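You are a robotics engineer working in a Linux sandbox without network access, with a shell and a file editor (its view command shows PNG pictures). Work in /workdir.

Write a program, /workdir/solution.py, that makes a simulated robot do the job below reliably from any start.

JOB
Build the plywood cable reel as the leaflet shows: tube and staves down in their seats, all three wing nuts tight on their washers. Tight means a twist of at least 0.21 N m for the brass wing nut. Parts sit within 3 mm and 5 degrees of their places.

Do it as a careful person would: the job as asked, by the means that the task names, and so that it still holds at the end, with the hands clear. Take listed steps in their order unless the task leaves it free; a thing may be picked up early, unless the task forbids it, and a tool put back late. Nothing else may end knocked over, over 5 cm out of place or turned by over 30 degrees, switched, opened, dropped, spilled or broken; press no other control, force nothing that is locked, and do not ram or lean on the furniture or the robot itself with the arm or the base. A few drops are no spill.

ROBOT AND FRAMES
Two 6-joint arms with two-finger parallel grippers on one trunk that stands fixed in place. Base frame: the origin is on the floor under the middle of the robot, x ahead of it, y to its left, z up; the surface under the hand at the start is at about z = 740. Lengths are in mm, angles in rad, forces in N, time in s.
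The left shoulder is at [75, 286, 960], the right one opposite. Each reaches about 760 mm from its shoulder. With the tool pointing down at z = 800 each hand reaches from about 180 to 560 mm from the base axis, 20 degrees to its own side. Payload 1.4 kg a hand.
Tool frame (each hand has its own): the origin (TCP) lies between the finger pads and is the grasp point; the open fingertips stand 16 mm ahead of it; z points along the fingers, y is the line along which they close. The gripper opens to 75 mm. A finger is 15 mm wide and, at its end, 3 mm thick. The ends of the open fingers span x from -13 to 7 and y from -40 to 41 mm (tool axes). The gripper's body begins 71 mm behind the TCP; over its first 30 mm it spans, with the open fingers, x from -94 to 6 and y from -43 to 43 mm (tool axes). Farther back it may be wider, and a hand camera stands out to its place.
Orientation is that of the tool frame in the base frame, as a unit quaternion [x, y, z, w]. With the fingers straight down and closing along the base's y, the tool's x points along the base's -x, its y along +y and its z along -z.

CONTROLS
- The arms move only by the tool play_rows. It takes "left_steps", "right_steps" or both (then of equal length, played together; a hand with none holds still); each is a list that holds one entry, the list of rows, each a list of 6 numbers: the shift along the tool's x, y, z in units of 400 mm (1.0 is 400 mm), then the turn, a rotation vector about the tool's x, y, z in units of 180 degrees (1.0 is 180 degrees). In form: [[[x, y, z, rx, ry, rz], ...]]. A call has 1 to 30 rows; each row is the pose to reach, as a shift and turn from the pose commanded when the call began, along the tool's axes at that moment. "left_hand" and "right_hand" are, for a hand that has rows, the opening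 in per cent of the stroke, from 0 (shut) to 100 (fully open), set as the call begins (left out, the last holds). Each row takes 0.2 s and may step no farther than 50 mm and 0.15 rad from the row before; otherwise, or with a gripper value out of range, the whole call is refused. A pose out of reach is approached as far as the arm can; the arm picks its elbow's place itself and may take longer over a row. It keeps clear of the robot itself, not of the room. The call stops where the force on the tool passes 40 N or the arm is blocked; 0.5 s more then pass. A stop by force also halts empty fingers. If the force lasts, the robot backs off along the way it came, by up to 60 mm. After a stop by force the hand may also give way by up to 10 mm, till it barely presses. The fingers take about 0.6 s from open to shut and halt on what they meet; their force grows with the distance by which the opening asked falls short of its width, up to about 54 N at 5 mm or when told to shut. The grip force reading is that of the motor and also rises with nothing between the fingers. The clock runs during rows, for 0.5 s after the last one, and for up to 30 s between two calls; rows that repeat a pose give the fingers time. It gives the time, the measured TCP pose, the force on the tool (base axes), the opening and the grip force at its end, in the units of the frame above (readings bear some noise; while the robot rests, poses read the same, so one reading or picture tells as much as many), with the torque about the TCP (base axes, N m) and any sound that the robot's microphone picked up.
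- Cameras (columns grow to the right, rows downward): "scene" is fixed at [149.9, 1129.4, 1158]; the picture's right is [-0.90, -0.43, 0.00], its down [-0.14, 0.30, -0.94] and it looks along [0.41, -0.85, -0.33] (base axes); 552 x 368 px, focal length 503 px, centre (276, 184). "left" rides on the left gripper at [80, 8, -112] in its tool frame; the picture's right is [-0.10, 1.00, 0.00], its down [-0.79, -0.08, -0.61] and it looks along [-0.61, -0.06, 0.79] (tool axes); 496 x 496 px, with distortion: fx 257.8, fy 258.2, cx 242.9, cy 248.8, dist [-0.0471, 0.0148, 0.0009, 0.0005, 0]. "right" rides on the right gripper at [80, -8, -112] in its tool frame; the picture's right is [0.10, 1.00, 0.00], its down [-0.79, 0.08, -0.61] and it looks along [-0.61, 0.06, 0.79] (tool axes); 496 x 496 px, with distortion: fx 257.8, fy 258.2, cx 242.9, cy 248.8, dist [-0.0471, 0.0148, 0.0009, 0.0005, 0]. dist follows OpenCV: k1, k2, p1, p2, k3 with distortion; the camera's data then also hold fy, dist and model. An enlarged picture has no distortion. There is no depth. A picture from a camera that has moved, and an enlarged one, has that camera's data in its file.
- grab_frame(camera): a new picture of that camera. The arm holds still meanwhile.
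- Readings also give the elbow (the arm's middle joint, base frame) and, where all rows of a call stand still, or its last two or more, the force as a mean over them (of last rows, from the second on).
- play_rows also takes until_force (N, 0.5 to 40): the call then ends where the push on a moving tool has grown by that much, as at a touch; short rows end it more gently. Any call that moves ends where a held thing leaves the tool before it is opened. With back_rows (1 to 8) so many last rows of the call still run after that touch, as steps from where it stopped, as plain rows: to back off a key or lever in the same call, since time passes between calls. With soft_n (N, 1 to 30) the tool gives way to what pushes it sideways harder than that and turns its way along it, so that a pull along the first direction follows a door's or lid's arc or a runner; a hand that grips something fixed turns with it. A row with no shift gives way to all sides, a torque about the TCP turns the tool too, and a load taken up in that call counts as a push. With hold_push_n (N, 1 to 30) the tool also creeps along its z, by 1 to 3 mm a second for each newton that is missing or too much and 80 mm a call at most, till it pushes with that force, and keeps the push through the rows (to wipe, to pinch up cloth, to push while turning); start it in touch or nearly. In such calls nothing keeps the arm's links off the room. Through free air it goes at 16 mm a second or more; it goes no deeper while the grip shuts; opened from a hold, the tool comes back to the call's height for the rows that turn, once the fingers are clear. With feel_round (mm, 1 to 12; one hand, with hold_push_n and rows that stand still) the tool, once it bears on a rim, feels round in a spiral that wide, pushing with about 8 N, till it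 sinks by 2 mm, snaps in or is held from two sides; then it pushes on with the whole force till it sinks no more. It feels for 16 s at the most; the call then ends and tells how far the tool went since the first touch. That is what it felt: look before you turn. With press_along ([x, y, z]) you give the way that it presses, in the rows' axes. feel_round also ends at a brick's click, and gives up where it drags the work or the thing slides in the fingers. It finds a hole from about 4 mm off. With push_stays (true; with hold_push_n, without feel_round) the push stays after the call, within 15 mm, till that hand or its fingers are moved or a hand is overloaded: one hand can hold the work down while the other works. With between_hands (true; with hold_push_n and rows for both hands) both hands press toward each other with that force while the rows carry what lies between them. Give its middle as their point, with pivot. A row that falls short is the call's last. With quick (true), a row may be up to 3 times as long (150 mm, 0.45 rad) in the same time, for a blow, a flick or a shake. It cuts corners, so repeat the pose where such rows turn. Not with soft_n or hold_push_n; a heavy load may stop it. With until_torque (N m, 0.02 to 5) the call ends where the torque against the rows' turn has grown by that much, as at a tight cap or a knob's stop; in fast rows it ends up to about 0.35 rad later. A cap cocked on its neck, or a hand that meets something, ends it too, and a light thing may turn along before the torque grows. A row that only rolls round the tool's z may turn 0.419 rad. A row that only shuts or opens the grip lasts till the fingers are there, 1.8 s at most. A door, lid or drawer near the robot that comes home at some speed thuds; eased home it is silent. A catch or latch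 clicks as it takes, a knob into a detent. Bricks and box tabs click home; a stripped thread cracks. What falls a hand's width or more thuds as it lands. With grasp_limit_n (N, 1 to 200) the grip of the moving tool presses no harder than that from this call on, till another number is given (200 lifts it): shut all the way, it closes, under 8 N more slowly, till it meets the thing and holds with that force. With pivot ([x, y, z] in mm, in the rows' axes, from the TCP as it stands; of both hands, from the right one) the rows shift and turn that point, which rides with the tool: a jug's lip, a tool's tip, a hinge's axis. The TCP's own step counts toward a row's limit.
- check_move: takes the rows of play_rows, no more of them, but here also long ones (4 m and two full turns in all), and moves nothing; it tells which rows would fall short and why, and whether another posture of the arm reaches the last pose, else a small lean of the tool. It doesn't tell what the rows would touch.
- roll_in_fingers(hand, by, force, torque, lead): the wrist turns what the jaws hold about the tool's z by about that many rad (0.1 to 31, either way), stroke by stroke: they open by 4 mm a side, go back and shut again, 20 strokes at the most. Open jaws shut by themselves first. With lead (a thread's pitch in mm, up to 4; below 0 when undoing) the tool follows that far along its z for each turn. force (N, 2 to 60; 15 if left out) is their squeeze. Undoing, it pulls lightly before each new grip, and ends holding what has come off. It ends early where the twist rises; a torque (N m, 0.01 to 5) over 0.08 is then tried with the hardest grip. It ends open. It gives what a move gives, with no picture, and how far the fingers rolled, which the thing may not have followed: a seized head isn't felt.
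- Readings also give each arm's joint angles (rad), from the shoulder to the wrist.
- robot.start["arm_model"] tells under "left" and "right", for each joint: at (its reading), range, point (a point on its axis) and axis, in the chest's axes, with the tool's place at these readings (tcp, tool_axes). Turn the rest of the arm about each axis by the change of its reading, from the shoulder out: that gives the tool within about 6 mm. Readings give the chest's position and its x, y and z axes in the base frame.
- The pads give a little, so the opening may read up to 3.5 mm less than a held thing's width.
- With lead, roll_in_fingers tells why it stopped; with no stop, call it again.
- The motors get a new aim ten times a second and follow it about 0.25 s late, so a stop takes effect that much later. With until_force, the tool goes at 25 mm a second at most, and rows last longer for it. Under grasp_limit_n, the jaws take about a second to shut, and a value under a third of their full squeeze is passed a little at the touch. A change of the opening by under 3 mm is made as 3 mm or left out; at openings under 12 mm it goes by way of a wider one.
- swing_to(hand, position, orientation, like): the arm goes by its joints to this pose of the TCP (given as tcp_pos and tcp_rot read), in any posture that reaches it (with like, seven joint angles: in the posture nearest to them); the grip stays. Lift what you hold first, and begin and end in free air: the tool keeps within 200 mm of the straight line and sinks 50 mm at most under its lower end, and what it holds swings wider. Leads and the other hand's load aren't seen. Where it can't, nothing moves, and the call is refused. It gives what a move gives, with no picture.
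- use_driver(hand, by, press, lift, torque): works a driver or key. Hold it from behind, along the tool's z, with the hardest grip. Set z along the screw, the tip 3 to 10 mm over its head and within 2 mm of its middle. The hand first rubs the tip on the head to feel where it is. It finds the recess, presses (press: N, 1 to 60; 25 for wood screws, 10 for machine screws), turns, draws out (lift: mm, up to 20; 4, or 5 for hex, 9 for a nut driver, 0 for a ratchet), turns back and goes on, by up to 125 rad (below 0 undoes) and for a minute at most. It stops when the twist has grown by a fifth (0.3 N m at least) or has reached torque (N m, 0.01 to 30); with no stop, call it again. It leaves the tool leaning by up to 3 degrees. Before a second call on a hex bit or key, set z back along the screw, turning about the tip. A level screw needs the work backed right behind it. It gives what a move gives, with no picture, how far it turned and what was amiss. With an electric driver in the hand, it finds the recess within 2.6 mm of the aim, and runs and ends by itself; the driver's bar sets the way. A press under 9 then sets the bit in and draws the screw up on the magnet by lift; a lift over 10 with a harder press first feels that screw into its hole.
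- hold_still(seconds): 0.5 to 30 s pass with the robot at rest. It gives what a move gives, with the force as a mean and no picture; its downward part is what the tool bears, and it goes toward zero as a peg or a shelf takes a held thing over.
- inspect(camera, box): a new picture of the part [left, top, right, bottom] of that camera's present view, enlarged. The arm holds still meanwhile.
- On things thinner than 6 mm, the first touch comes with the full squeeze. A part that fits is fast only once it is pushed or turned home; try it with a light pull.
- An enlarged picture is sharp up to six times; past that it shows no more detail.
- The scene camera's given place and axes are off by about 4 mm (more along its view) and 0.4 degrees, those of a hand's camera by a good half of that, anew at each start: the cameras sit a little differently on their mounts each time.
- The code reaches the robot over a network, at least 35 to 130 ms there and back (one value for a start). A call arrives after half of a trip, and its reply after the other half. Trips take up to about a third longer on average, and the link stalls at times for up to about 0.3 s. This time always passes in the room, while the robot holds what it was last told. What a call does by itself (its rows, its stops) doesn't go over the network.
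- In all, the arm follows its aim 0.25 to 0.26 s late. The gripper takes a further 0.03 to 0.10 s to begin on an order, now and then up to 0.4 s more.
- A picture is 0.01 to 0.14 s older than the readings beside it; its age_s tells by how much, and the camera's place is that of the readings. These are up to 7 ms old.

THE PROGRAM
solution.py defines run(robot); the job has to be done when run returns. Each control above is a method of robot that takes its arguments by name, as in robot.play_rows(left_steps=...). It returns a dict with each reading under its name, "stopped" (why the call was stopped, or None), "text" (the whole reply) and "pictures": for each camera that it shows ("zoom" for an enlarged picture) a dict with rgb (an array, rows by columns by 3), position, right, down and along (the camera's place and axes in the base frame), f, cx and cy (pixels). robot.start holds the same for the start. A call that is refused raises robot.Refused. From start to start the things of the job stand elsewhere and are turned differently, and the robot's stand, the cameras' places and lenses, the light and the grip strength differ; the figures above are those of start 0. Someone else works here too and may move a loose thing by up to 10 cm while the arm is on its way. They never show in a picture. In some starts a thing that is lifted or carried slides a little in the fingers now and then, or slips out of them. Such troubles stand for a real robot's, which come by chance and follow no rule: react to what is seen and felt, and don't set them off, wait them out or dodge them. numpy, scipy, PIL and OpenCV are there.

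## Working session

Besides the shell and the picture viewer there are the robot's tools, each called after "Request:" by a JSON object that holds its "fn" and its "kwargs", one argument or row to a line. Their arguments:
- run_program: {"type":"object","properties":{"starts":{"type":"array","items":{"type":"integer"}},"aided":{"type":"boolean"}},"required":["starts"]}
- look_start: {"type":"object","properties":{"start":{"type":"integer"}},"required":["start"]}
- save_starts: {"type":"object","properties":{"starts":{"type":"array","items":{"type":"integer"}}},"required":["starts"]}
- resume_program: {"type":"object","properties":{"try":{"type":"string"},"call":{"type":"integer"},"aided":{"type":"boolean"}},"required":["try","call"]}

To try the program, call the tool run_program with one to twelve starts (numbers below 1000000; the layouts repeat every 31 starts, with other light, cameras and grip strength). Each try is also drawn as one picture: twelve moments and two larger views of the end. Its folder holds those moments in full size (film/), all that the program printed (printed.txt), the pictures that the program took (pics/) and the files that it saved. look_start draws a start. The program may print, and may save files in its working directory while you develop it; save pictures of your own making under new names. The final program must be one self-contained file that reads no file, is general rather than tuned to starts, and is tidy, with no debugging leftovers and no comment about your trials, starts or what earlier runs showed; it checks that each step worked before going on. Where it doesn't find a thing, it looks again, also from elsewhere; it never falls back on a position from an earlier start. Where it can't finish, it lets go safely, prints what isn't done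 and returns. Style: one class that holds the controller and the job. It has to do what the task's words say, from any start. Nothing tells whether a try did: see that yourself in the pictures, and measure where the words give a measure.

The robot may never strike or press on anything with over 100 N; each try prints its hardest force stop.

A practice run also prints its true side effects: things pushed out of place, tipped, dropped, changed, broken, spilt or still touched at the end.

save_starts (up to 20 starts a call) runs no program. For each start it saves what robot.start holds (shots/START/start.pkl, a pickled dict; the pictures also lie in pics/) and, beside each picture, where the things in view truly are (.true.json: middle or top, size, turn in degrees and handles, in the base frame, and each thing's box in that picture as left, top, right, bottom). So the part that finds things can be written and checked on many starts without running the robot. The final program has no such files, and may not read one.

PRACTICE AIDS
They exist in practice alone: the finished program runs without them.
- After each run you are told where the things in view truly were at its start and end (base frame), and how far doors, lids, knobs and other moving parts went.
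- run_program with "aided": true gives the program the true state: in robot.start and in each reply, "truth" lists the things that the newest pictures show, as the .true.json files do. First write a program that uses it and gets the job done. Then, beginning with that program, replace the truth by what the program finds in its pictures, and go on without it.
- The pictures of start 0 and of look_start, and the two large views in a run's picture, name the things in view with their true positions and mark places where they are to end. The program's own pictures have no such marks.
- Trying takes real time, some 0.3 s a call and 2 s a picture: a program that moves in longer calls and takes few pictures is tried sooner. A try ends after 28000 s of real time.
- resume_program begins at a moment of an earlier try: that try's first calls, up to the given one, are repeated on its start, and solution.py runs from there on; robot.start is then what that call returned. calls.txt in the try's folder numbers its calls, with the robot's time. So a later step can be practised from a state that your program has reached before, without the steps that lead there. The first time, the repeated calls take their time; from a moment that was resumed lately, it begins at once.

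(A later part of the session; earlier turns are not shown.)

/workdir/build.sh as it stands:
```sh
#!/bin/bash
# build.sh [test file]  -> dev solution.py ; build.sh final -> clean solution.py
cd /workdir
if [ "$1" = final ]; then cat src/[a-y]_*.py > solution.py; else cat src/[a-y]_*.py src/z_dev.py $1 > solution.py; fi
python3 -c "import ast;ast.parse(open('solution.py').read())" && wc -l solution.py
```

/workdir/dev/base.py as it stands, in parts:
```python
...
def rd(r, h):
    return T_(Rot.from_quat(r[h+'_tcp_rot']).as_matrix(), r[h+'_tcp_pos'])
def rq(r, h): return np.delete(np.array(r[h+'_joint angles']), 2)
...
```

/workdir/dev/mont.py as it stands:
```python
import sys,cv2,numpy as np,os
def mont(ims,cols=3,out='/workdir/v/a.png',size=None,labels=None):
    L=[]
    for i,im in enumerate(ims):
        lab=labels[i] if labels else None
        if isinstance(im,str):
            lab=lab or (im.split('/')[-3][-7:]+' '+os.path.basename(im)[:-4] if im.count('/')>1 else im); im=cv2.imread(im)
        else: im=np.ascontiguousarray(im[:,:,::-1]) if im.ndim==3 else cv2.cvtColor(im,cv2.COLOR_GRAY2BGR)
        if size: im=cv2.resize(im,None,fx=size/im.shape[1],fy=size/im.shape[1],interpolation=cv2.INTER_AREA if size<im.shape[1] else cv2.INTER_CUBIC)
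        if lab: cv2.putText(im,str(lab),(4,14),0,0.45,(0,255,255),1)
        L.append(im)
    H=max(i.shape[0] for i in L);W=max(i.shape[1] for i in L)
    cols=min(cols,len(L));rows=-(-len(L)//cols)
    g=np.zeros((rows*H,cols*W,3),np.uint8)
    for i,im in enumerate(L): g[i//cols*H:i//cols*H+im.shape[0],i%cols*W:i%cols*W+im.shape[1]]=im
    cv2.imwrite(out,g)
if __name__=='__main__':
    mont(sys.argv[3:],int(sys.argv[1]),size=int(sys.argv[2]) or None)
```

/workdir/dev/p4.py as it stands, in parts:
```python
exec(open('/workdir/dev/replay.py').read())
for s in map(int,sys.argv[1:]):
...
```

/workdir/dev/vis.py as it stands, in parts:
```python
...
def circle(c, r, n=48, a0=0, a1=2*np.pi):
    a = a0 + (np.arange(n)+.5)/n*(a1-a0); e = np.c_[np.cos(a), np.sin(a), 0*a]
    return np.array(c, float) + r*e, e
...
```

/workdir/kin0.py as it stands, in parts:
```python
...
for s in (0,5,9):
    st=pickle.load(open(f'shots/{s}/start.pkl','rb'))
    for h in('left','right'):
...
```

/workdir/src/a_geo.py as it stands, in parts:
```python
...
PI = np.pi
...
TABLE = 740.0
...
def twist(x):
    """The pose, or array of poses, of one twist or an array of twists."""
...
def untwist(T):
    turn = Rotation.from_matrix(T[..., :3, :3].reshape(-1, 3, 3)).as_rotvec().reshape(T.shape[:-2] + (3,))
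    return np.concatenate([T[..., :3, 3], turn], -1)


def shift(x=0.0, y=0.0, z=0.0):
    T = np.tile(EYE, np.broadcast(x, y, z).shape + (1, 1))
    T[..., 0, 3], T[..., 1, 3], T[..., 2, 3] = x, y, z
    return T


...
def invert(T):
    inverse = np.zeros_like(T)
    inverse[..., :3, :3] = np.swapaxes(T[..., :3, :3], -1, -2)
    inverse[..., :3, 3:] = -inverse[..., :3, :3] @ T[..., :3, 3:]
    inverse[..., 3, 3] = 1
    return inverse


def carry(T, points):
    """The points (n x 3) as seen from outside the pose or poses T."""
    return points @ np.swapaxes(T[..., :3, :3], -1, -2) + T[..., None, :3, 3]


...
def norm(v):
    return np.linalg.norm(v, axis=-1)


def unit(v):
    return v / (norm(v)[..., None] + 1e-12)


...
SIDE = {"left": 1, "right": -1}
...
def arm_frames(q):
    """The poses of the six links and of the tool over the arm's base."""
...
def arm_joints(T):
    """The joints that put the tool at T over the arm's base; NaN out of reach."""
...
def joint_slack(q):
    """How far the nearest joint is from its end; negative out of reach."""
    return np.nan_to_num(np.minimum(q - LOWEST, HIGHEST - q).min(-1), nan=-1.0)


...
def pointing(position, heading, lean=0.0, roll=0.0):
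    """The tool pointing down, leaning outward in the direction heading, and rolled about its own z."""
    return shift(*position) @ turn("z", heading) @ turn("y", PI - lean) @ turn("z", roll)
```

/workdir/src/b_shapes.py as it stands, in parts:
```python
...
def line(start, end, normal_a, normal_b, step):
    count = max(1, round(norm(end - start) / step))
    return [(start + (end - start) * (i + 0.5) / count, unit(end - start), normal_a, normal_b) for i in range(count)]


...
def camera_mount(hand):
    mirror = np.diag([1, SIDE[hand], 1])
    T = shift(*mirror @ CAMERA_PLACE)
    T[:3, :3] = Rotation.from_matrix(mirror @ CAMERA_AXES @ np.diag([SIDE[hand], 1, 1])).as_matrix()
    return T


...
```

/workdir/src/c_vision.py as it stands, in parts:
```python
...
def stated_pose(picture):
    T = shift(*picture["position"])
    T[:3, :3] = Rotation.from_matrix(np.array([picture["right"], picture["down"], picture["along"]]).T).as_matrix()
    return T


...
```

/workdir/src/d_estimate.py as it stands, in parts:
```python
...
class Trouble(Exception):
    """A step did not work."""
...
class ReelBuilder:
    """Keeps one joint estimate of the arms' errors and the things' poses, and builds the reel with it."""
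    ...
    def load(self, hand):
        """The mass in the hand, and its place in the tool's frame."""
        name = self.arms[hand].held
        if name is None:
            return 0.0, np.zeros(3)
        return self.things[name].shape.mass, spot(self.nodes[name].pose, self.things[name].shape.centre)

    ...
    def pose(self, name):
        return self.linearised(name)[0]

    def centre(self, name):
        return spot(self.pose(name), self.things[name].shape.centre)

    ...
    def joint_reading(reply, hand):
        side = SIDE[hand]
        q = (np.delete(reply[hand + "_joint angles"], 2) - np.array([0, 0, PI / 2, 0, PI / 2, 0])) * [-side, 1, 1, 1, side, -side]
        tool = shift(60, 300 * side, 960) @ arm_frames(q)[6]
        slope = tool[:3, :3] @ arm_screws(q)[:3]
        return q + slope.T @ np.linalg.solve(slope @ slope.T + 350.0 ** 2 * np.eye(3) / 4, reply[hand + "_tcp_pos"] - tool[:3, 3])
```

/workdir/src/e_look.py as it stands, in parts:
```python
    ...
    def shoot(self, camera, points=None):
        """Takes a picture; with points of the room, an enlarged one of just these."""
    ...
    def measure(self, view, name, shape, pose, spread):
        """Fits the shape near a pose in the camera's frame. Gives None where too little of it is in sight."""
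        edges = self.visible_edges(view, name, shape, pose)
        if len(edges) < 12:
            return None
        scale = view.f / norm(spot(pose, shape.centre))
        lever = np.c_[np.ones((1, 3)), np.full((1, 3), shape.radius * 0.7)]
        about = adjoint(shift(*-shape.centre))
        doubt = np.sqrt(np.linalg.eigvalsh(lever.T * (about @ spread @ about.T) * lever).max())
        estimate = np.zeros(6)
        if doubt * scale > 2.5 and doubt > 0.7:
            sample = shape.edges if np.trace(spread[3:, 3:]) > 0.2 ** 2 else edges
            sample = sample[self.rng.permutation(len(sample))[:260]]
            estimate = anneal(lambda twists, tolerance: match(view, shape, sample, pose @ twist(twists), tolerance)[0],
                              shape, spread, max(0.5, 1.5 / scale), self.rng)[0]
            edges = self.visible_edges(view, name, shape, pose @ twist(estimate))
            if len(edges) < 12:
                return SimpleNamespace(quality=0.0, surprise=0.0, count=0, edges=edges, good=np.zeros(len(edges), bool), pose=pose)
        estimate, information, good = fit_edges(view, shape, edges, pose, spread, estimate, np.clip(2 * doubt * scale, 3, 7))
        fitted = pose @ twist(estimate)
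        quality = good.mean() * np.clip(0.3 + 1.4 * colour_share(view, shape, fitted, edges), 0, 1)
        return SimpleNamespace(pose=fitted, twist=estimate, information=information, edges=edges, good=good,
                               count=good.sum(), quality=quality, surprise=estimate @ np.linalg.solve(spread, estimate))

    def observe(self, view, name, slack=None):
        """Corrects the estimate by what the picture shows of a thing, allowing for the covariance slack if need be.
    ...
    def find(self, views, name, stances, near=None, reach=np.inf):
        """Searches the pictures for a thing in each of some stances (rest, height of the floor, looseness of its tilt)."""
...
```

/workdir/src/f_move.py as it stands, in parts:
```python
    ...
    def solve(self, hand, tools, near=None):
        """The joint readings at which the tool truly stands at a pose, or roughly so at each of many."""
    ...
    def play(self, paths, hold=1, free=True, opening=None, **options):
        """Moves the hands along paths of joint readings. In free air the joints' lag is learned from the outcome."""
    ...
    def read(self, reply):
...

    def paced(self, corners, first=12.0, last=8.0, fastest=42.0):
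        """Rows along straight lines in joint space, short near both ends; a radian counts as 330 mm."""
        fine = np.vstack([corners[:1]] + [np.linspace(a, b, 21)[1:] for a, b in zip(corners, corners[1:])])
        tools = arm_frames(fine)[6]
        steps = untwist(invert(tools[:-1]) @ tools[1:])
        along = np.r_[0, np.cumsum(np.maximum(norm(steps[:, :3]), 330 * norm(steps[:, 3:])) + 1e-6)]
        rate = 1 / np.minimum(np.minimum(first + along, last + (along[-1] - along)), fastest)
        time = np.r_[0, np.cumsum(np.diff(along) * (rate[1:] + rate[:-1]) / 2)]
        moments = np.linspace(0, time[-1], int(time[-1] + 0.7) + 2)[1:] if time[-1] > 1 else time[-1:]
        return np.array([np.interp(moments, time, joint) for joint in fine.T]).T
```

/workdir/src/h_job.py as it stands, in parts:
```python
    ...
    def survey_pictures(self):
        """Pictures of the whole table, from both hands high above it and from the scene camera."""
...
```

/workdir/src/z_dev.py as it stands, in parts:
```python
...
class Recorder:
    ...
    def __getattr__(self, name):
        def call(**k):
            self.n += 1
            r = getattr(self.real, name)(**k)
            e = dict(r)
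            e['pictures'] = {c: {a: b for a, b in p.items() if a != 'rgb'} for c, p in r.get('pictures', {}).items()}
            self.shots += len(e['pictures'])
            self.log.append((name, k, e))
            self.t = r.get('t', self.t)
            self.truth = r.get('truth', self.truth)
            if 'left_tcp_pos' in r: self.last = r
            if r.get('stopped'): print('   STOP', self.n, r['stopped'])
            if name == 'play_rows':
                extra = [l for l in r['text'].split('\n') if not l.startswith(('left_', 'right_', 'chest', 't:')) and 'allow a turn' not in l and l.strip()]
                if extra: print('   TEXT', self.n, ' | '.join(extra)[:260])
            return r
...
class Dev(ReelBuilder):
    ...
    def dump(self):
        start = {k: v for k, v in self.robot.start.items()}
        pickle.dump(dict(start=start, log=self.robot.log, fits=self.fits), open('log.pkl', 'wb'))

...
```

View /workdir/v/a.png

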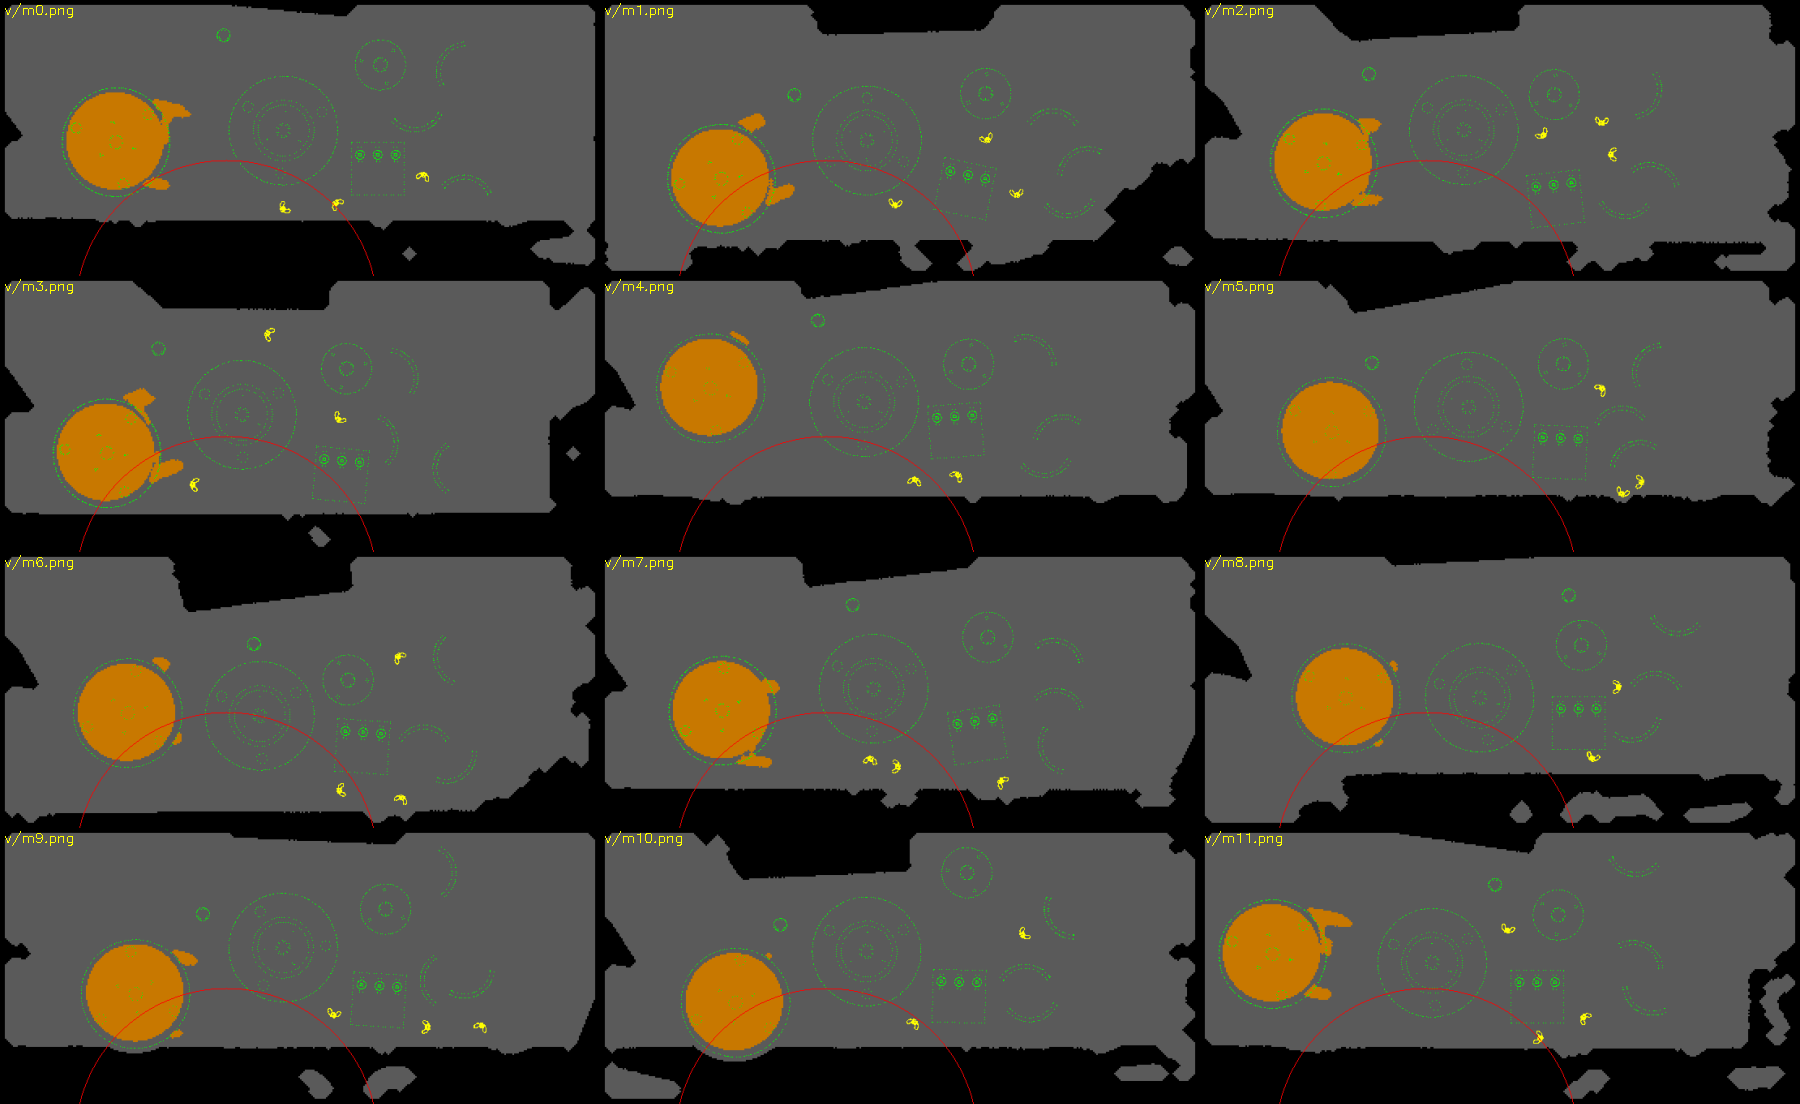

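```bash
cd /workdir; python3 - <<'EOF'
p='src/f_move.py'; s=open(p).read()
a=s.index('    def paced(')
s=s[:a]+'''    def glide(self, hand, waypoints, step=7.0, **options):
        """Moves the tool along straight lines, by about step mm a row."""
        tools, last = [], self.pose(hand)
        for goal in waypoints:
            move = untwist(invert(last) @ goal)
            count = int(max(norm(move[:3]), 200 * norm(move[3:])) / step) + 1
            tools += list(last @ twist(np.linspace(0, 1, count + 1)[1:, None] * move))
            last = goal
        path = self.solve(hand, np.array(tools))
        if joint_slack(path).min() < 0:
            raise Trouble("a pose is out of reach")
        self.play({hand: path}, **options)

    def miss(self, hand, goal, points):
        """How far the points of the tool are, at the most, from where they are with the tool at goal."""
        return norm(carry(self.pose(hand), points) - carry(goal, points)).max()

    def settle(self, hand, goal, tolerance, points=np.zeros((1, 3))):
        """Works the joints through their friction until the points of the tool are in place."""
        for _ in range(5):
            if self.miss(hand, goal, points) < tolerance:
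                break
            self.glide(hand, [goal])

'''+s[a:]
open(p,'w').write(s)
EOF
cat > dev/t_settle.py <<'EOF'
def run(robot):
    b = Dev(Recorder(robot))
    try:
        views = b.survey_pictures(); S = b.shapes
        b.find(views, 'reel', [(S['reel'].rests[0], TABLE, 0.002)])
        b.find(views,'top',[(S['top'].rests[0],TABLE,0.12)])
        h = 'left'; arm = b.arms[h]
        print('cam sd', np.sqrt(np.diag(b.covariance)[b.nodes['left camera'].at])[:3])
        rng = np.random.default_rng(1)
        c = b.centre('reel'); d = c[:2] - [60, 300]; head = np.arctan2(d[1], d[0])
        for lean, roll in ((0.15, 0), (0.5, 0.0)):
            P = pointing([*(np.array([60, 300]) + unit(d) * min(norm(d) - 20, 420 + 100 * lean)), 945], head, lean, roll)
            b.play({h: b.paced(np.array([arm.q, b.solve(h, P)]))})
            print('arrive', b.miss(h, P, np.zeros((1, 3))), (arm.q - b.solve(h, P)) * 1000)
            b.observe(b.shoot(h), 'reel')
            for k in range(7):
                G = shift(*rng.normal(size=3) * (2.5 if k % 2 else 0.8)) @ P
                out = [b.miss(h, G, np.zeros((1, 3)))]
                for it in range(4):
                    q0 = arm.q
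                    b.glide(h, [G]); out.append(b.miss(h, G, np.zeros((1, 3))))
                    if it == 0: e0 = (arm.q - b.solve(h, G)) * 1000; w = (b.solve(h, G) - q0) * 1000
                T0 = b.pose(h); R0 = invert(b.pose(h)) @ b.pose('reel')
                b.observe(b.shoot(h), 'reel'); R1 = invert(b.pose(h)) @ b.pose('reel')
                print(np.array(out), 'want', w.round(1), 'err', e0.round(1), 'vis', untwist(R1 @ invert(R0))[:3], round(b.fits[-1]['surprise'], 1))
                P = G
            print(arm.lag[:, :2].T * 1000); print(arm.errors[3] * 1000)
    finally:
        b.dump()
EOF
./build.sh dev/t_settle.py
```

```text
1315 solution.py
```

Request:
{"fn": "run_program", "kwargs": {
  "starts": [5,26],
  "aided": true
}}

```text
start 5: the program ran to its end; ended at 82 s after 93 calls; force stops 0; side effects: none; picture: runs/011_start5/film.png
truly, at the start (base frame, mm): bottom flange with tie rods middle [507.0, 196.0, 820.0], turned 92.0 degrees; arbor tube middle [617.0, 435.0, 808.0], turned 78.0 degrees; drum stave middle [399.0, -207.0, 803.0], turned 23.0 degrees; drum stave middle [488.0, -177.0, 803.0], turned 6.0 degrees; drum stave middle [615.0, -236.0, 803.0], turned 61.0 degrees; top flange middle [446.0, 535.0, 768.0], turned -91.0 degrees; hub plate middle [612.0, -39.0, 748.0], turned -94.0 degrees; wide washer middle [431.0, 12.0, 757.0], turned -92.0 degrees; wide washer middle [430.0, -32.0, 757.0], turned -92.0 degrees; wide washer middle [428.0, -76.0, 757.0], turned -92.0 degrees; brass wing nut middle [296.0, -185.0, 745.0], turned 68.0 degrees; brass wing nut middle [320.0, -227.0, 745.0], turned 176.0 degrees; brass wing nut middle [550.0, -132.0, 745.0], turned -138.0 degrees; hardware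 board middle [395.0, -30.0, 748.0], turned -92.0 degrees
truly, at the end (base frame, mm): bottom flange with tie rods middle [507.0, 196.0, 820.0], turned 92.0 degrees; arbor tube middle [617.0, 435.0, 808.0], turned 78.0 degrees; drum stave middle [399.0, -207.0, 803.0], turned 23.0 degrees; drum stave middle [488.0, -177.0, 803.0], turned 6.0 degrees; drum stave middle [615.0, -236.0, 803.0], turned 61.0 degrees; top flange middle [446.0, 535.0, 768.0], turned -91.0 degrees; hub plate middle [612.0, -39.0, 748.0], turned -94.0 degrees; wide washer middle [431.0, 12.0, 757.0], turned -92.0 degrees; wide washer middle [430.0, -32.0, 757.0], turned -92.0 degrees; wide washer middle [428.0, -76.0, 757.0], turned -92.0 degrees; brass wing nut middle [296.0, -185.0, 745.0], turned 68.0 degrees; brass wing nut middle [320.0, -227.0, 745.0], turned 176.0 degrees; brass wing nut middle [550.0, -132.0, 745.0], turned -138.0 degrees; hardware board middle [395.0, -30.0, 748.0], turned -92.0 degrees; flange rest middle [446.0, 535.0, 752.0], turned -91.0 degrees; leaflet middle [867.0, 297.0, 873.0], turned -79.0 degrees
cam sd [1.1  1.28 1.34]
arrive 2.1384727815886544 [-3.53  0.25  2.63 -8.58  2.39 -4.14]
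[3.81 2.62 1.59 1.99 2.04] want [13.3 -2.9 -7.4 14.  -5.6  7.8] err [-5.9  2.5 -4.2  0.6 -1.2  5.6] vis [0.72 1.99 0.11] 2.6
[4.76 1.49 3.84 1.28 1.27] want [ 11.  -20.6  25.5  -7.   -5.7   8.4] err [-3.7 -0.3  3.2 -3.7  1.8 -1.5] vis [-0.09  0.66  0.29] 0.3
[1.53 1.22 0.52 3.18 1.07] want [  3.  -11.9  10.9 -10.9  -3.1   4.4] err [ 0.1  6.9 -7.2  8.9  0.8 -1.5] vis [-0.    0.82 -0.63] 0.2
[1.39 0.56 1.74 1.58 1.39] want [  3.2  10.4 -21.1  17.1  -2.9   2. ] err [-0.1  7.2 -9.6  8.4  0.6 -0.1] vis [ 0.03  0.97 -0.01] 0.8
[1.71 2.49 2.14 1.8  1.63] want [ 1.7 -3.1  1.7  3.4  1.2  0.1] err [ 0.7 -0.3  2.7  7.8 -2.8  2.3] vis [0.17 0.88 0.09] 0.1
[2.2  1.16 1.2  2.32 1.39] want [  8.2  12.6 -12.8   7.  -10.2   3.2] err [-3.6 -5.5  5.7 -4.6  4.6 -0.7] vis [0.07 0.62 0.2 ] 1.1
[1.24 1.45 2.07 1.89 1.23] want [ 2.5 -2.5  0.   0.1 -5.9  1.6] err [-0.   0.5  4.6 -1.9  1.2  0. ] vis [0.15 0.96 0.13] 0.2
[[ 0.39 -3.26 -2.35  1.97 -0.33 -3.15]
 [ 2.78 -2.57 -0.94  6.86  8.27  7.16]]
[-2.49 -1.31  0.06 -0.37 -1.6  -0.4 ]
arrive 4.0244732828582315 [ 6.56 11.79 -9.17 14.17 -1.92 -0.14]
[3.26 1.15 0.51 0.46 1.09] want [ -1.4 -15.   12.1 -11.2  -2.1   3.1] err [ 2.7  2.3 -2.3  2.4 -0.4 -0.5] vis [0.14 1.36 0.14] 0.4
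[6.61 1.48 1.45 0.89 1.2 ] want [ -9.3 -19.   27.1  -6.    8.1 -13.1] err [-1.7  2.4 -3.   1.5 -4.6  2.1] vis [0.06 1.53 0.14] 2.0
[2.03 3.95 0.85 1.64 2.4 ] want [ 5.2  1.1  1.3  2.8 -5.2  2.9] err [-1.7  5.4  0.8  9.2  1.4 -1.5] vis [0.37 0.89 0.26] 0.8
[5.2  3.13 2.37 2.44 1.04] want [  0.5  28.2 -24.8   9.3  -2.4  -2.6] err [ 2.3  0.8 -8.7  1.6 -2.2  2.7] vis [0.23 0.88 0.05] 0.6
[2.67 2.04 1.03 1.11 0.72] want [ 11.    7.7 -12.7   9.   -7.7   4. ] err [-1.2 -5.4  2.7 -6.3  1.  -0.2] vis [ 0.21  0.95 -0.08] 0.5
[3.32 2.83 2.13 0.81 2.37] want [-14.   -8.8   6.1  -5.5   8.8  -9.1] err [ 8.3  6.6 -5.4  5.9 -7.4  1.2] vis [-0.08  1.11  0.16] 0.1
[2.68 4.03 3.19 1.59 3.44] want [ 1.7  1.5  6.6 -2.9 -3.6 -0.3] err [ 2.1 -0.9  9.8  1.2 -3.8  1.2] vis [ 0.3   0.94 -0.05] 0.2
[[ -2.61  -5.17 -10.23   1.22   2.02  -1.47]
 [  3.58   5.93  -0.17   7.61   7.81   9.88]]
[-2.74 -1.34 -0.18 -0.33 -1.52 -0.46]

start 26: the program ran to its end; ended at 82 s after 93 calls; force stops 0; side effects: none; picture: runs/011_start26/film.png
truly, at the start (base frame, mm): bottom flange with tie rods middle [391.0, 218.0, 820.0], turned -94.0 degrees; arbor tube middle [632.0, 237.0, 808.0], turned -10.0 degrees; drum stave middle [284.0, -225.0, 803.0], turned 42.0 degrees; drum stave middle [386.0, -182.0, 803.0], turned 0.0 degrees; drum stave middle [590.0, -233.0, 803.0], turned -123.0 degrees; top flange middle [459.0, 599.0, 768.0], turned -167.0 degrees; hub plate middle [509.0, -25.0, 748.0], turned -91.0 degrees; wide washer middle [325.0, 27.0, 757.0], turned -78.0 degrees; wide washer middle [334.0, -16.0, 757.0], turned -78.0 degrees; wide washer middle [343.0, -59.0, 757.0], turned -78.0 degrees; brass wing nut middle [442.0, -213.0, 745.0], turned 172.0 degrees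; brass wing nut middle [410.0, -43.0, 745.0], turned 156.0 degrees; brass wing nut middle [464.0, -143.0, 745.0], turned -25.0 degrees; hardware board middle [300.0, -23.0, 748.0], turned -78.0 degrees; flange rest middle [480.0, 547.0, 752.0], turned -64.0 degrees
truly, at the end (base frame, mm): bottom flange with tie rods middle [391.0, 218.0, 820.0], turned -94.0 degrees; arbor tube middle [632.0, 237.0, 808.0], turned -10.0 degrees; drum stave middle [284.0, -225.0, 803.0], turned 42.0 degrees; drum stave middle [386.0, -182.0, 803.0], turned 0.0 degrees; drum stave middle [590.0, -233.0, 803.0], turned -123.0 degrees; top flange middle [459.0, 599.0, 768.0], turned -167.0 degrees; hub plate middle [509.0, -25.0, 748.0], turned -91.0 degrees; wide washer middle [325.0, 27.0, 757.0], turned -78.0 degrees; wide washer middle [334.0, -16.0, 757.0], turned -78.0 degrees; wide washer middle [343.0, -59.0, 757.0], turned -78.0 degrees; brass wing nut middle [442.0, -213.0, 745.0], turned 172.0 degrees; brass wing nut middle [410.0, -43.0, 745.0], turned 156.0 degrees; brass wing nut middle [464.0, -143.0, 745.0], turned -25.0 degrees; hardware board middle [300.0, -23.0, 748.0], turned -78.0 degrees; flange rest middle [480.0, 547.0, 752.0], turned -64.0 degrees; leaflet middle [788.0, 119.0, 873.0], turned -88.0 degrees
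cam sd [1.21 1.35 1.4 ]
arrive 1.4604888346600238 [ 1.98 -1.76  2.33 -2.76  0.32 16.93]
[0.59 0.99 1.99 0.87 0.8 ] want [  4.    3.5  -6.1   5.6  -0.6 -15.3] err [ 1.6 -4.7  8.4 -7.3  1.2 -2.3] vis [-0.12  0.13 -0.38] 0.4
[3.88 2.89 0.93 1.19 0.33] want [  5.3 -15.4  14.9  -2.5   0.2   7.2] err [ -3.5   8.3 -11.1   1.    0.6  -3.7] vis [ 0.73  0.06 -0.24] 0.6
[1.53 1.18 0.74 1.05 2.44] want [ 1.  -7.3  8.7 -2.1  0.4  5.5] err [-0.8  4.  -4.5  0.2  0.5 -4.1] vis [ 0.06 -0.18 -0.18] 0.9
[4.05 0.36 0.49 0.39 0.37] want [ -0.2   1.7 -16.2   9.2  -0.7   0.5] err [ 0.9 -0.8  2.4 -2.6 -0.9 -1.5] vis [ 0.65  0.08 -0.03] 0.2
[1.21 0.52 0.89 0.52 1.43] want [-1.2 -4.   5.7 -1.2 -0.2  0.2] err [-1.2 -1.3  0.5 -2.2  0.8  1.1] vis [ 0.51  0.19 -0.16] 0.3
[2.22 2.57 1.6  2.05 2.1 ] want [ 0.7  4.  -5.  -4.4 -0.1 -0.2] err [-1.8  7.8 -0.9 -4.3  1.1 -0.5] vis [0.42 0.19 0.09] 1.5
[1.1  1.22 1.1  1.07 1.08] want [  0.1  -4.6   5.9 -10.6  -0.7   3.6] err [ 0.2 -4.9  2.3 -5.5  0.2  3.3] vis [ 0.69  0.03 -0.11] 0.9
[[ 0.03  2.37 -5.3   0.04  0.17  3.95]
 [ 5.18 -0.21 -0.4   8.95  3.88  7.06]]
[-1.87 -0.27 -0.21 -0.18 -1.12 -0.5 ]
arrive 1.3707444077273572 [ 3.95  3.58 -8.13 13.14 -3.58  5.44]
[0.74 0.65 0.73 0.73 1.07] want [-1.7 -7.1  7.4 -9.5  3.8 -2.8] err [ 0.5  4.7 -4.6  2.9 -2.7 -1.1] vis [ 0.58  0.07 -0.3 ] 1.0
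[8.32 2.04 1.06 1.23 1.25] want [-19.8 -14.8  16.5   8.   10.9 -17.4] err [ 3.7 -0.  -1.  -4.5 -0.1  5.3] vis [ 0.77  0.41 -0.5 ] 1.2
[1.8  1.14 2.19 1.23 1.4 ] want [  2.5 -11.9   7.8  -4.6  -2.3   2.5] err [-0.3  5.8 -3.2  0.2  2.   4.1] vis [ 0.33  0.03 -0.21] 0.3
[6.55 2.07 0.67 1.97 1.11] want [ -6.9  27.3 -19.2  -4.4   4.1  -5.9] err [ 2.3  0.6  1.8  4.9 -2.1  1.7] vis [ 0.38  0.31 -0.45] 0.2
[0.88 2.14 1.94 0.68 0.52] want [ 5.   1.5 -2.6  2.6 -8.8  6.2] err [-0.9  5.1  1.6 -1.1  5.9 -1.4] vis [ 0.47 -0.1  -0.28] 0.9
[4.91 1.87 1.63 0.82 0.16] want [-17.7  -3.4   1.2   4.4   4.9 -14.7] err [ 3.8 -7.   3.7 -5.3 -2.7  8.3] vis [ 0.34  0.43 -0.65] 0.4
[0.47 1.21 0.91 1.3  2.04] want [-6.5 -1.2  2.3 -1.3  3.1 -3.2] err [ 3.6 -1.7  1.2  1.4 -1.5  1.9] vis [ 0.48 -0.36 -0.17] 6.7
[[-3.5  -0.34 -1.84  1.53  2.07  1.49]
 [ 2.28 -0.8   2.   12.06 12.07  9.35]]
[-1.98 -0.39 -0.33 -0.34 -1.23 -0.59]
```

```bash
cd /workdir; cat > dev/s1.py <<'EOF'
exec(open('/workdir/dev/replay.py').read())
for s in range(0,12,2):
    st=pickle.load(open(f'shots/{s}/start.pkl','rb')); out=[]
    for h in SIDE:
        T=shift(*st[h+'_tcp_pos']); T[:3,:3]=Rotation.from_quat(st[h+'_tcp_rot']).as_matrix()
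        out.append(untwist(invert(camera_mount(h))@invert(T)@stated_pose(st['pictures'][h]))*[1,1,1,1e3,1e3,1e3])
    print(s,*out, st['pictures']['left']['f'])
d=pickle.load(open('runs/011_start5/log.pkl','rb'))
cmd=ReelBuilder.joint_reading(d['start'],'left'); rows=[]
for n,a,r in d['log']:
    if n=='play_rows' and 'left_steps' in a:
        cmd=arm_joints(arm_frames(cmd)[6]@twist(np.array(a['left_steps'][0][-1])*[400,400,400,PI,PI,PI]))
        rows.append((cmd,ReelBuilder.joint_reading(r,'left'),len(a['left_steps'][0])))
c=np.array([r[0] for r in rows]); q=np.array([r[1] for r in rows])
import matplotlib; matplotlib.use('Agg'); import matplotlib.pyplot as plt
f,ax=plt.subplots(6,2,figsize=(16,11))
for k,sl in enumerate((slice(6,35),slice(35,64))):
  for j in range(6):
    m=q[sl,j].mean(); ax[j,k].plot((c[sl,j]-m)*1e3,'o-'); ax[j,k].plot((q[sl,j]-m)*1e3,'x-'); ax[j,k].grid()
plt.tight_layout(); plt.savefig('v/a.png',dpi=100)
EOF
python3 dev/s1.py
```

```text
0 [-0.72  0.14  0.25 -0.01 -1.39  0.42] [ 0.42  0.52  0.09  0.9  -1.57  1.2 ] 257.8
2 [ 0.75 -0.21 -0.31  0.38  0.34 -1.62] [ 0.34 -0.8  -0.48 -0.28  2.67 -0.52] 257.8
4 [-0.73  0.43  0.05 -0.6  -0.2   0.62] [ 0.43  0.55  0.52 -0.29  3.31  0.21] 257.8
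6 [-0.23 -0.58 -0.45  3.83  0.33 -0.18] [-0.61  0.35 -0.14  4.1   0.19 -1.09] 257.8
8 [-0.67 -0.77 -0.34 -1.78  0.01 -1.82] [-0.75  0.57  0.09 -1.09  2.16 -1.9 ] 257.8
10 [-0.86  0.56  0.17  1.73 -0.74 -1.04] [ 0.27  0.69  0.54  2.38  0.34 -0.22] 257.8Traceback (most recent call last):
  File "/workdir/dev/s1.py", line 15, in <module>
    import matplotlib; matplotlib.use('Agg'); import matplotlib.pyplot as plt
    ^^^^^^^^^^^^^^^^^
ModuleNotFoundError: No module named 'matplotlib'
```

View /workdir/v/a.png

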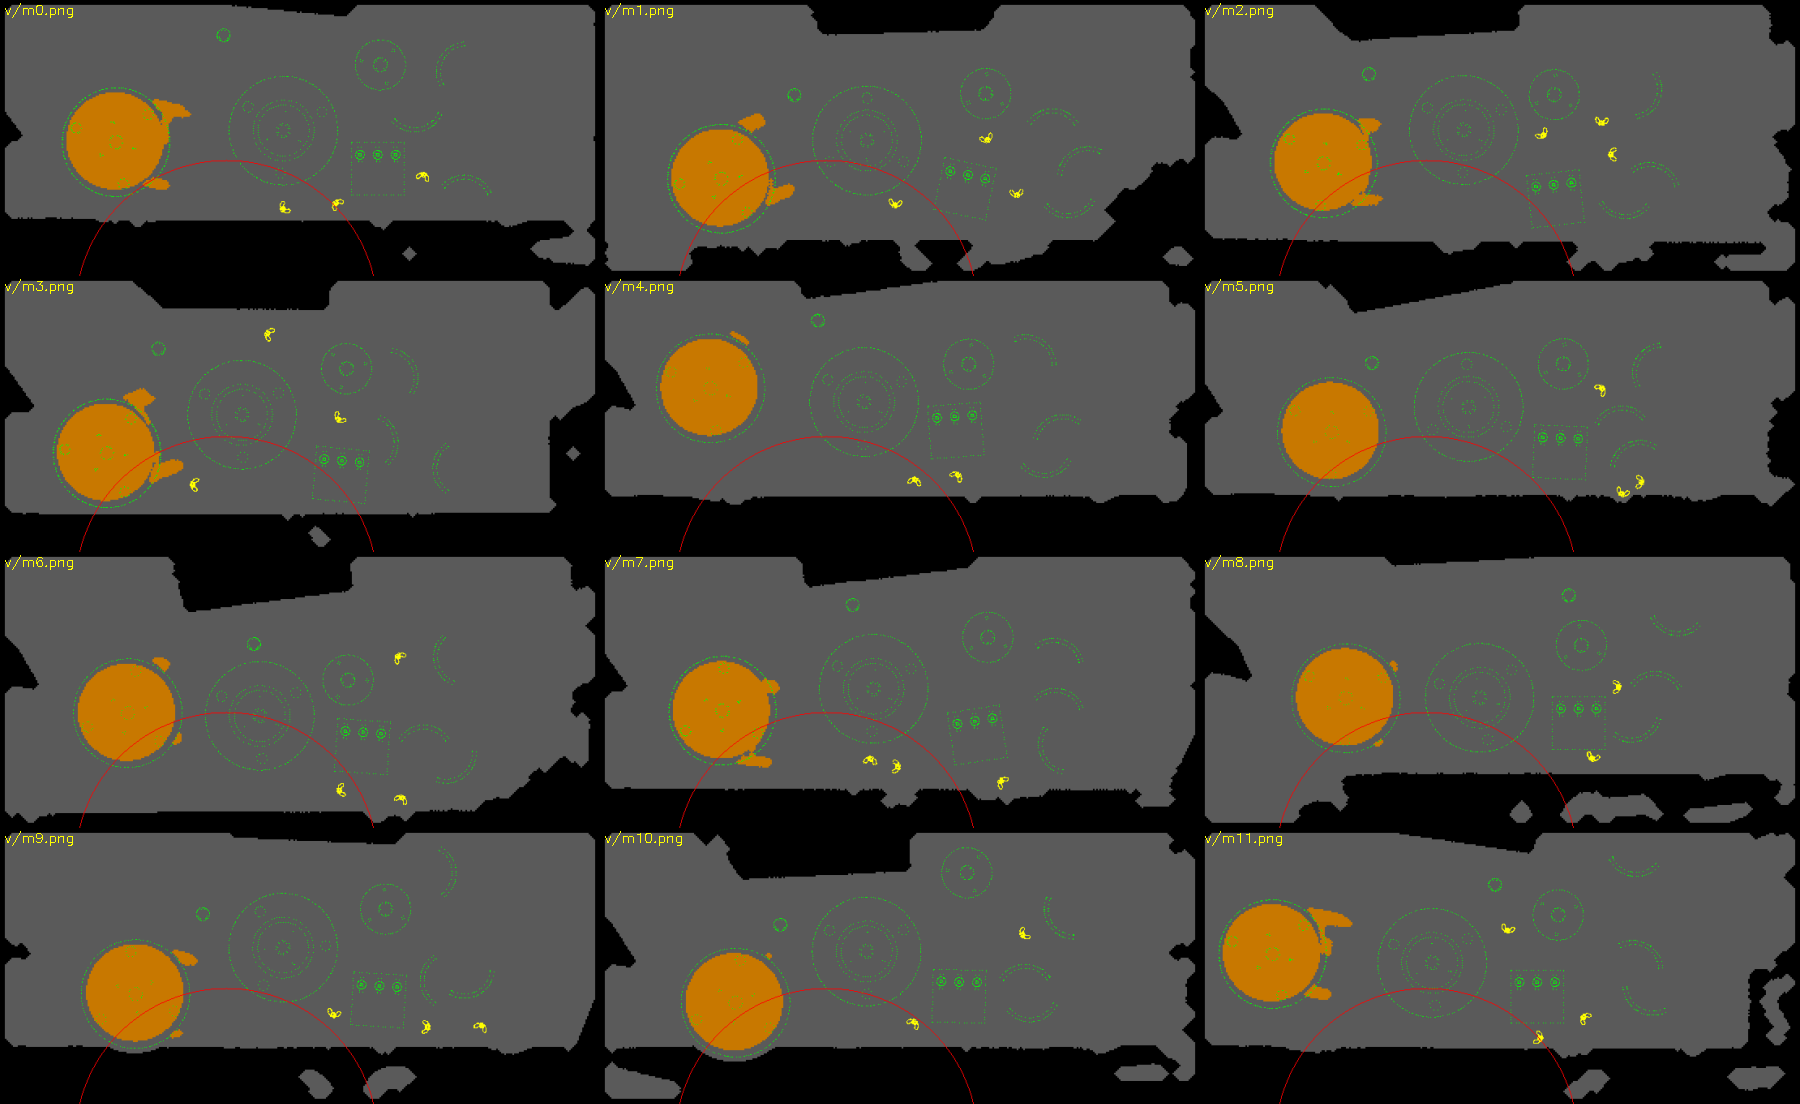

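```bash
cd /workdir; cat > dev/plot.py <<'EOF'
import cv2,numpy as np
COL=[(200,60,0),(0,0,220),(0,150,0),(0,140,200),(150,0,150)]
def panel(series,w=800,h=170,title='',scatter=False):
    im=np.full((h,w,3),255,np.uint8)
    S=[(np.arange(len(s)),np.asarray(s,float)) if not isinstance(s,tuple) else (np.asarray(s[0],float),np.asarray(s[1],float)) for s in series]
    x0,x1=min(x.min() for x,y in S),max(x.max() for x,y in S); y0,y1=min(y.min() for x,y in S),max(y.max() for x,y in S)
    if y1==y0: y1+=1
    X=lambda x:(45+(x-x0)/(x1-x0+1e-9)*(w-55)).astype(int); Y=lambda y:(h-14-(y-y0)/(y1-y0)*(h-24)).astype(int)
    def ticks(a,b):
        st=10**np.floor(np.log10((b-a)/3+1e-12)); st*=5 if (b-a)/st>18 else 2 if (b-a)/st>8 else 1; return np.arange(np.ceil(a/st)*st,b,st)
    for t in ticks(y0,y1): cv2.line(im,(45,int(Y(t))),(w,int(Y(t))),(220,)*3); cv2.putText(im,'%g'%round(t,6),(2,int(Y(t))+4),0,.35,(0,0,0))
    for t in ticks(x0,x1): cv2.line(im,(int(X(t)),0),(int(X(t)),h-12),(235,)*3); cv2.putText(im,'%g'%round(t,6),(int(X(t))-6,h-2),0,.33,(0,0,0))
    for (x,y),c in zip(S,COL):
        p=np.c_[X(x),Y(y)].astype(np.int32)
        if not scatter: cv2.polylines(im,[p],False,c,1,cv2.LINE_AA)
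        for u in p: cv2.circle(im,tuple(int(v) for v in u),2,c,-1)
    cv2.putText(im,title,(50,12),0,.45,(0,0,0)); return im
def save(panels,cols=1,out='/workdir/v/a.png'):
    while len(panels)%cols: panels.append(np.full_like(panels[0],255))
    cv2.imwrite(out,np.vstack([np.hstack(panels[i:i+cols]) for i in range(0,len(panels),cols)]))
EOF
python3 - <<'EOF'
s=open('/workdir/dev/s1.py').read()
s=s[:s.index('for s in range')]+s[s.index('d=pickle'):s.index('import matplotlib')]+'''
from plot import *
P=[]
for j in range(6):
  for sl in (slice(6,35),slice(35,64)):
    m=q[sl,j].mean(); P.append(panel([(c[sl,j]-m)*1e3,(q[sl,j]-m)*1e3],title=f'j{j} cmd blue, q red'))
save(P,2)
'''
open('/workdir/dev/s1.py','w').write(s)
EOF
python3 dev/s1.py
```

```text
(no output)
```

View /workdir/v/a.png

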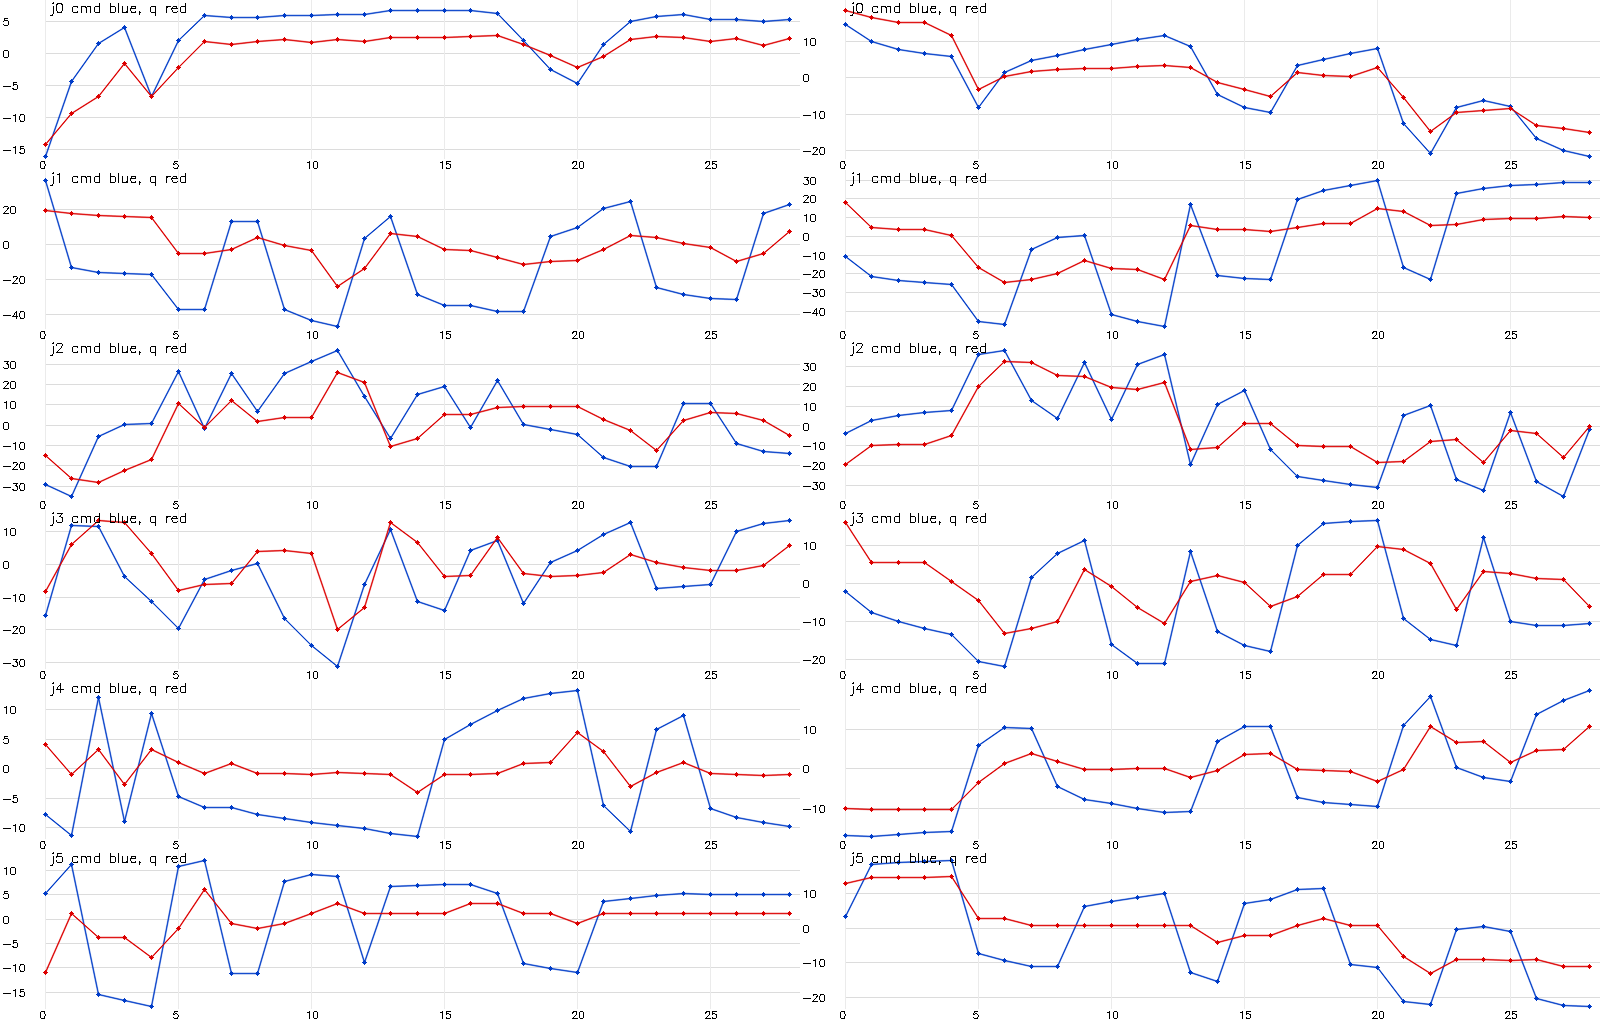

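```bash
cd /workdir; cat > dev/t_id.py <<'EOF'
def run(robot):
    b = Dev(Recorder(robot)); data = []
    try:
        rng = np.random.default_rng(1)
        q0 = arm_joints(pointing([390, 0, 0], 0, 0.2, 0))
        b.play({h: b.paced(np.array([b.arms[h].q, q0])) for h in SIDE})
        lo = np.array([3, 18, 8, 6, 5, 6]) / 1e3; hi = np.array([14, 55, 40, 35, 30, 35]) / 1e3
        for k in range(150):
            n = k % 3 + 1; opts = {}; rec = {}
            for h in SIDE:
                arm = b.arms[h]; q = arm.q
                mask = np.array([1, 0, 0, 1, 1, 1]) if h == 'left' else np.array([0, 1, 0, 0, 0, 0]) if k % 2 else np.array([0, 0, 1, 0, 0, 0])
                L = rng.uniform(lo, hi) * np.sign(q0 - q + rng.normal(size=6) * 0.015) * mask
                J = np.array([q + L] * n + [q + L * 0.3])
                opts[h + '_steps'] = [(untwist(invert(arm_frames(arm.command)[6]) @ arm_frames(J)[6]) / [400, 400, 400, PI, PI, PI]).tolist()]
                arm.command = J[-1]; rec[h] = (q, L)
            b.read(b.robot.play_rows(**opts))
            data.append((n, rec['left'][1], b.arms['left'].q - rec['left'][0], rec['right'][1], b.arms['right'].q - rec['right'][0]))
    finally:
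        pickle.dump(data, open('id.pkl', 'wb'))
EOF
./build.sh dev/t_id.py; cat > dev/s2.py <<'EOF'
import pickle,sys,glob; sys.path.insert(0,'/workdir/dev')
from plot import *
P=[]
for j in range(6):
  for f in sorted(glob.glob('/workdir/runs/012_start*/id.pkl')):
    d=pickle.load(open(f,'rb')); k=3 if j in(1,2) else 1
    S=[]
    for n in (1,2,3):
        a=np.array([(x[k][j],x[k+1][j]) for x in d if x[0]==n])*1e3; S.append((a[:,0],a[:,1]))
    P.append(panel(S,w=800,h=190,title=f'j{j} n=1 blue 2 red 3 green',scatter=True))
save(P,2)
EOF
```

```text
1306 solution.py
```

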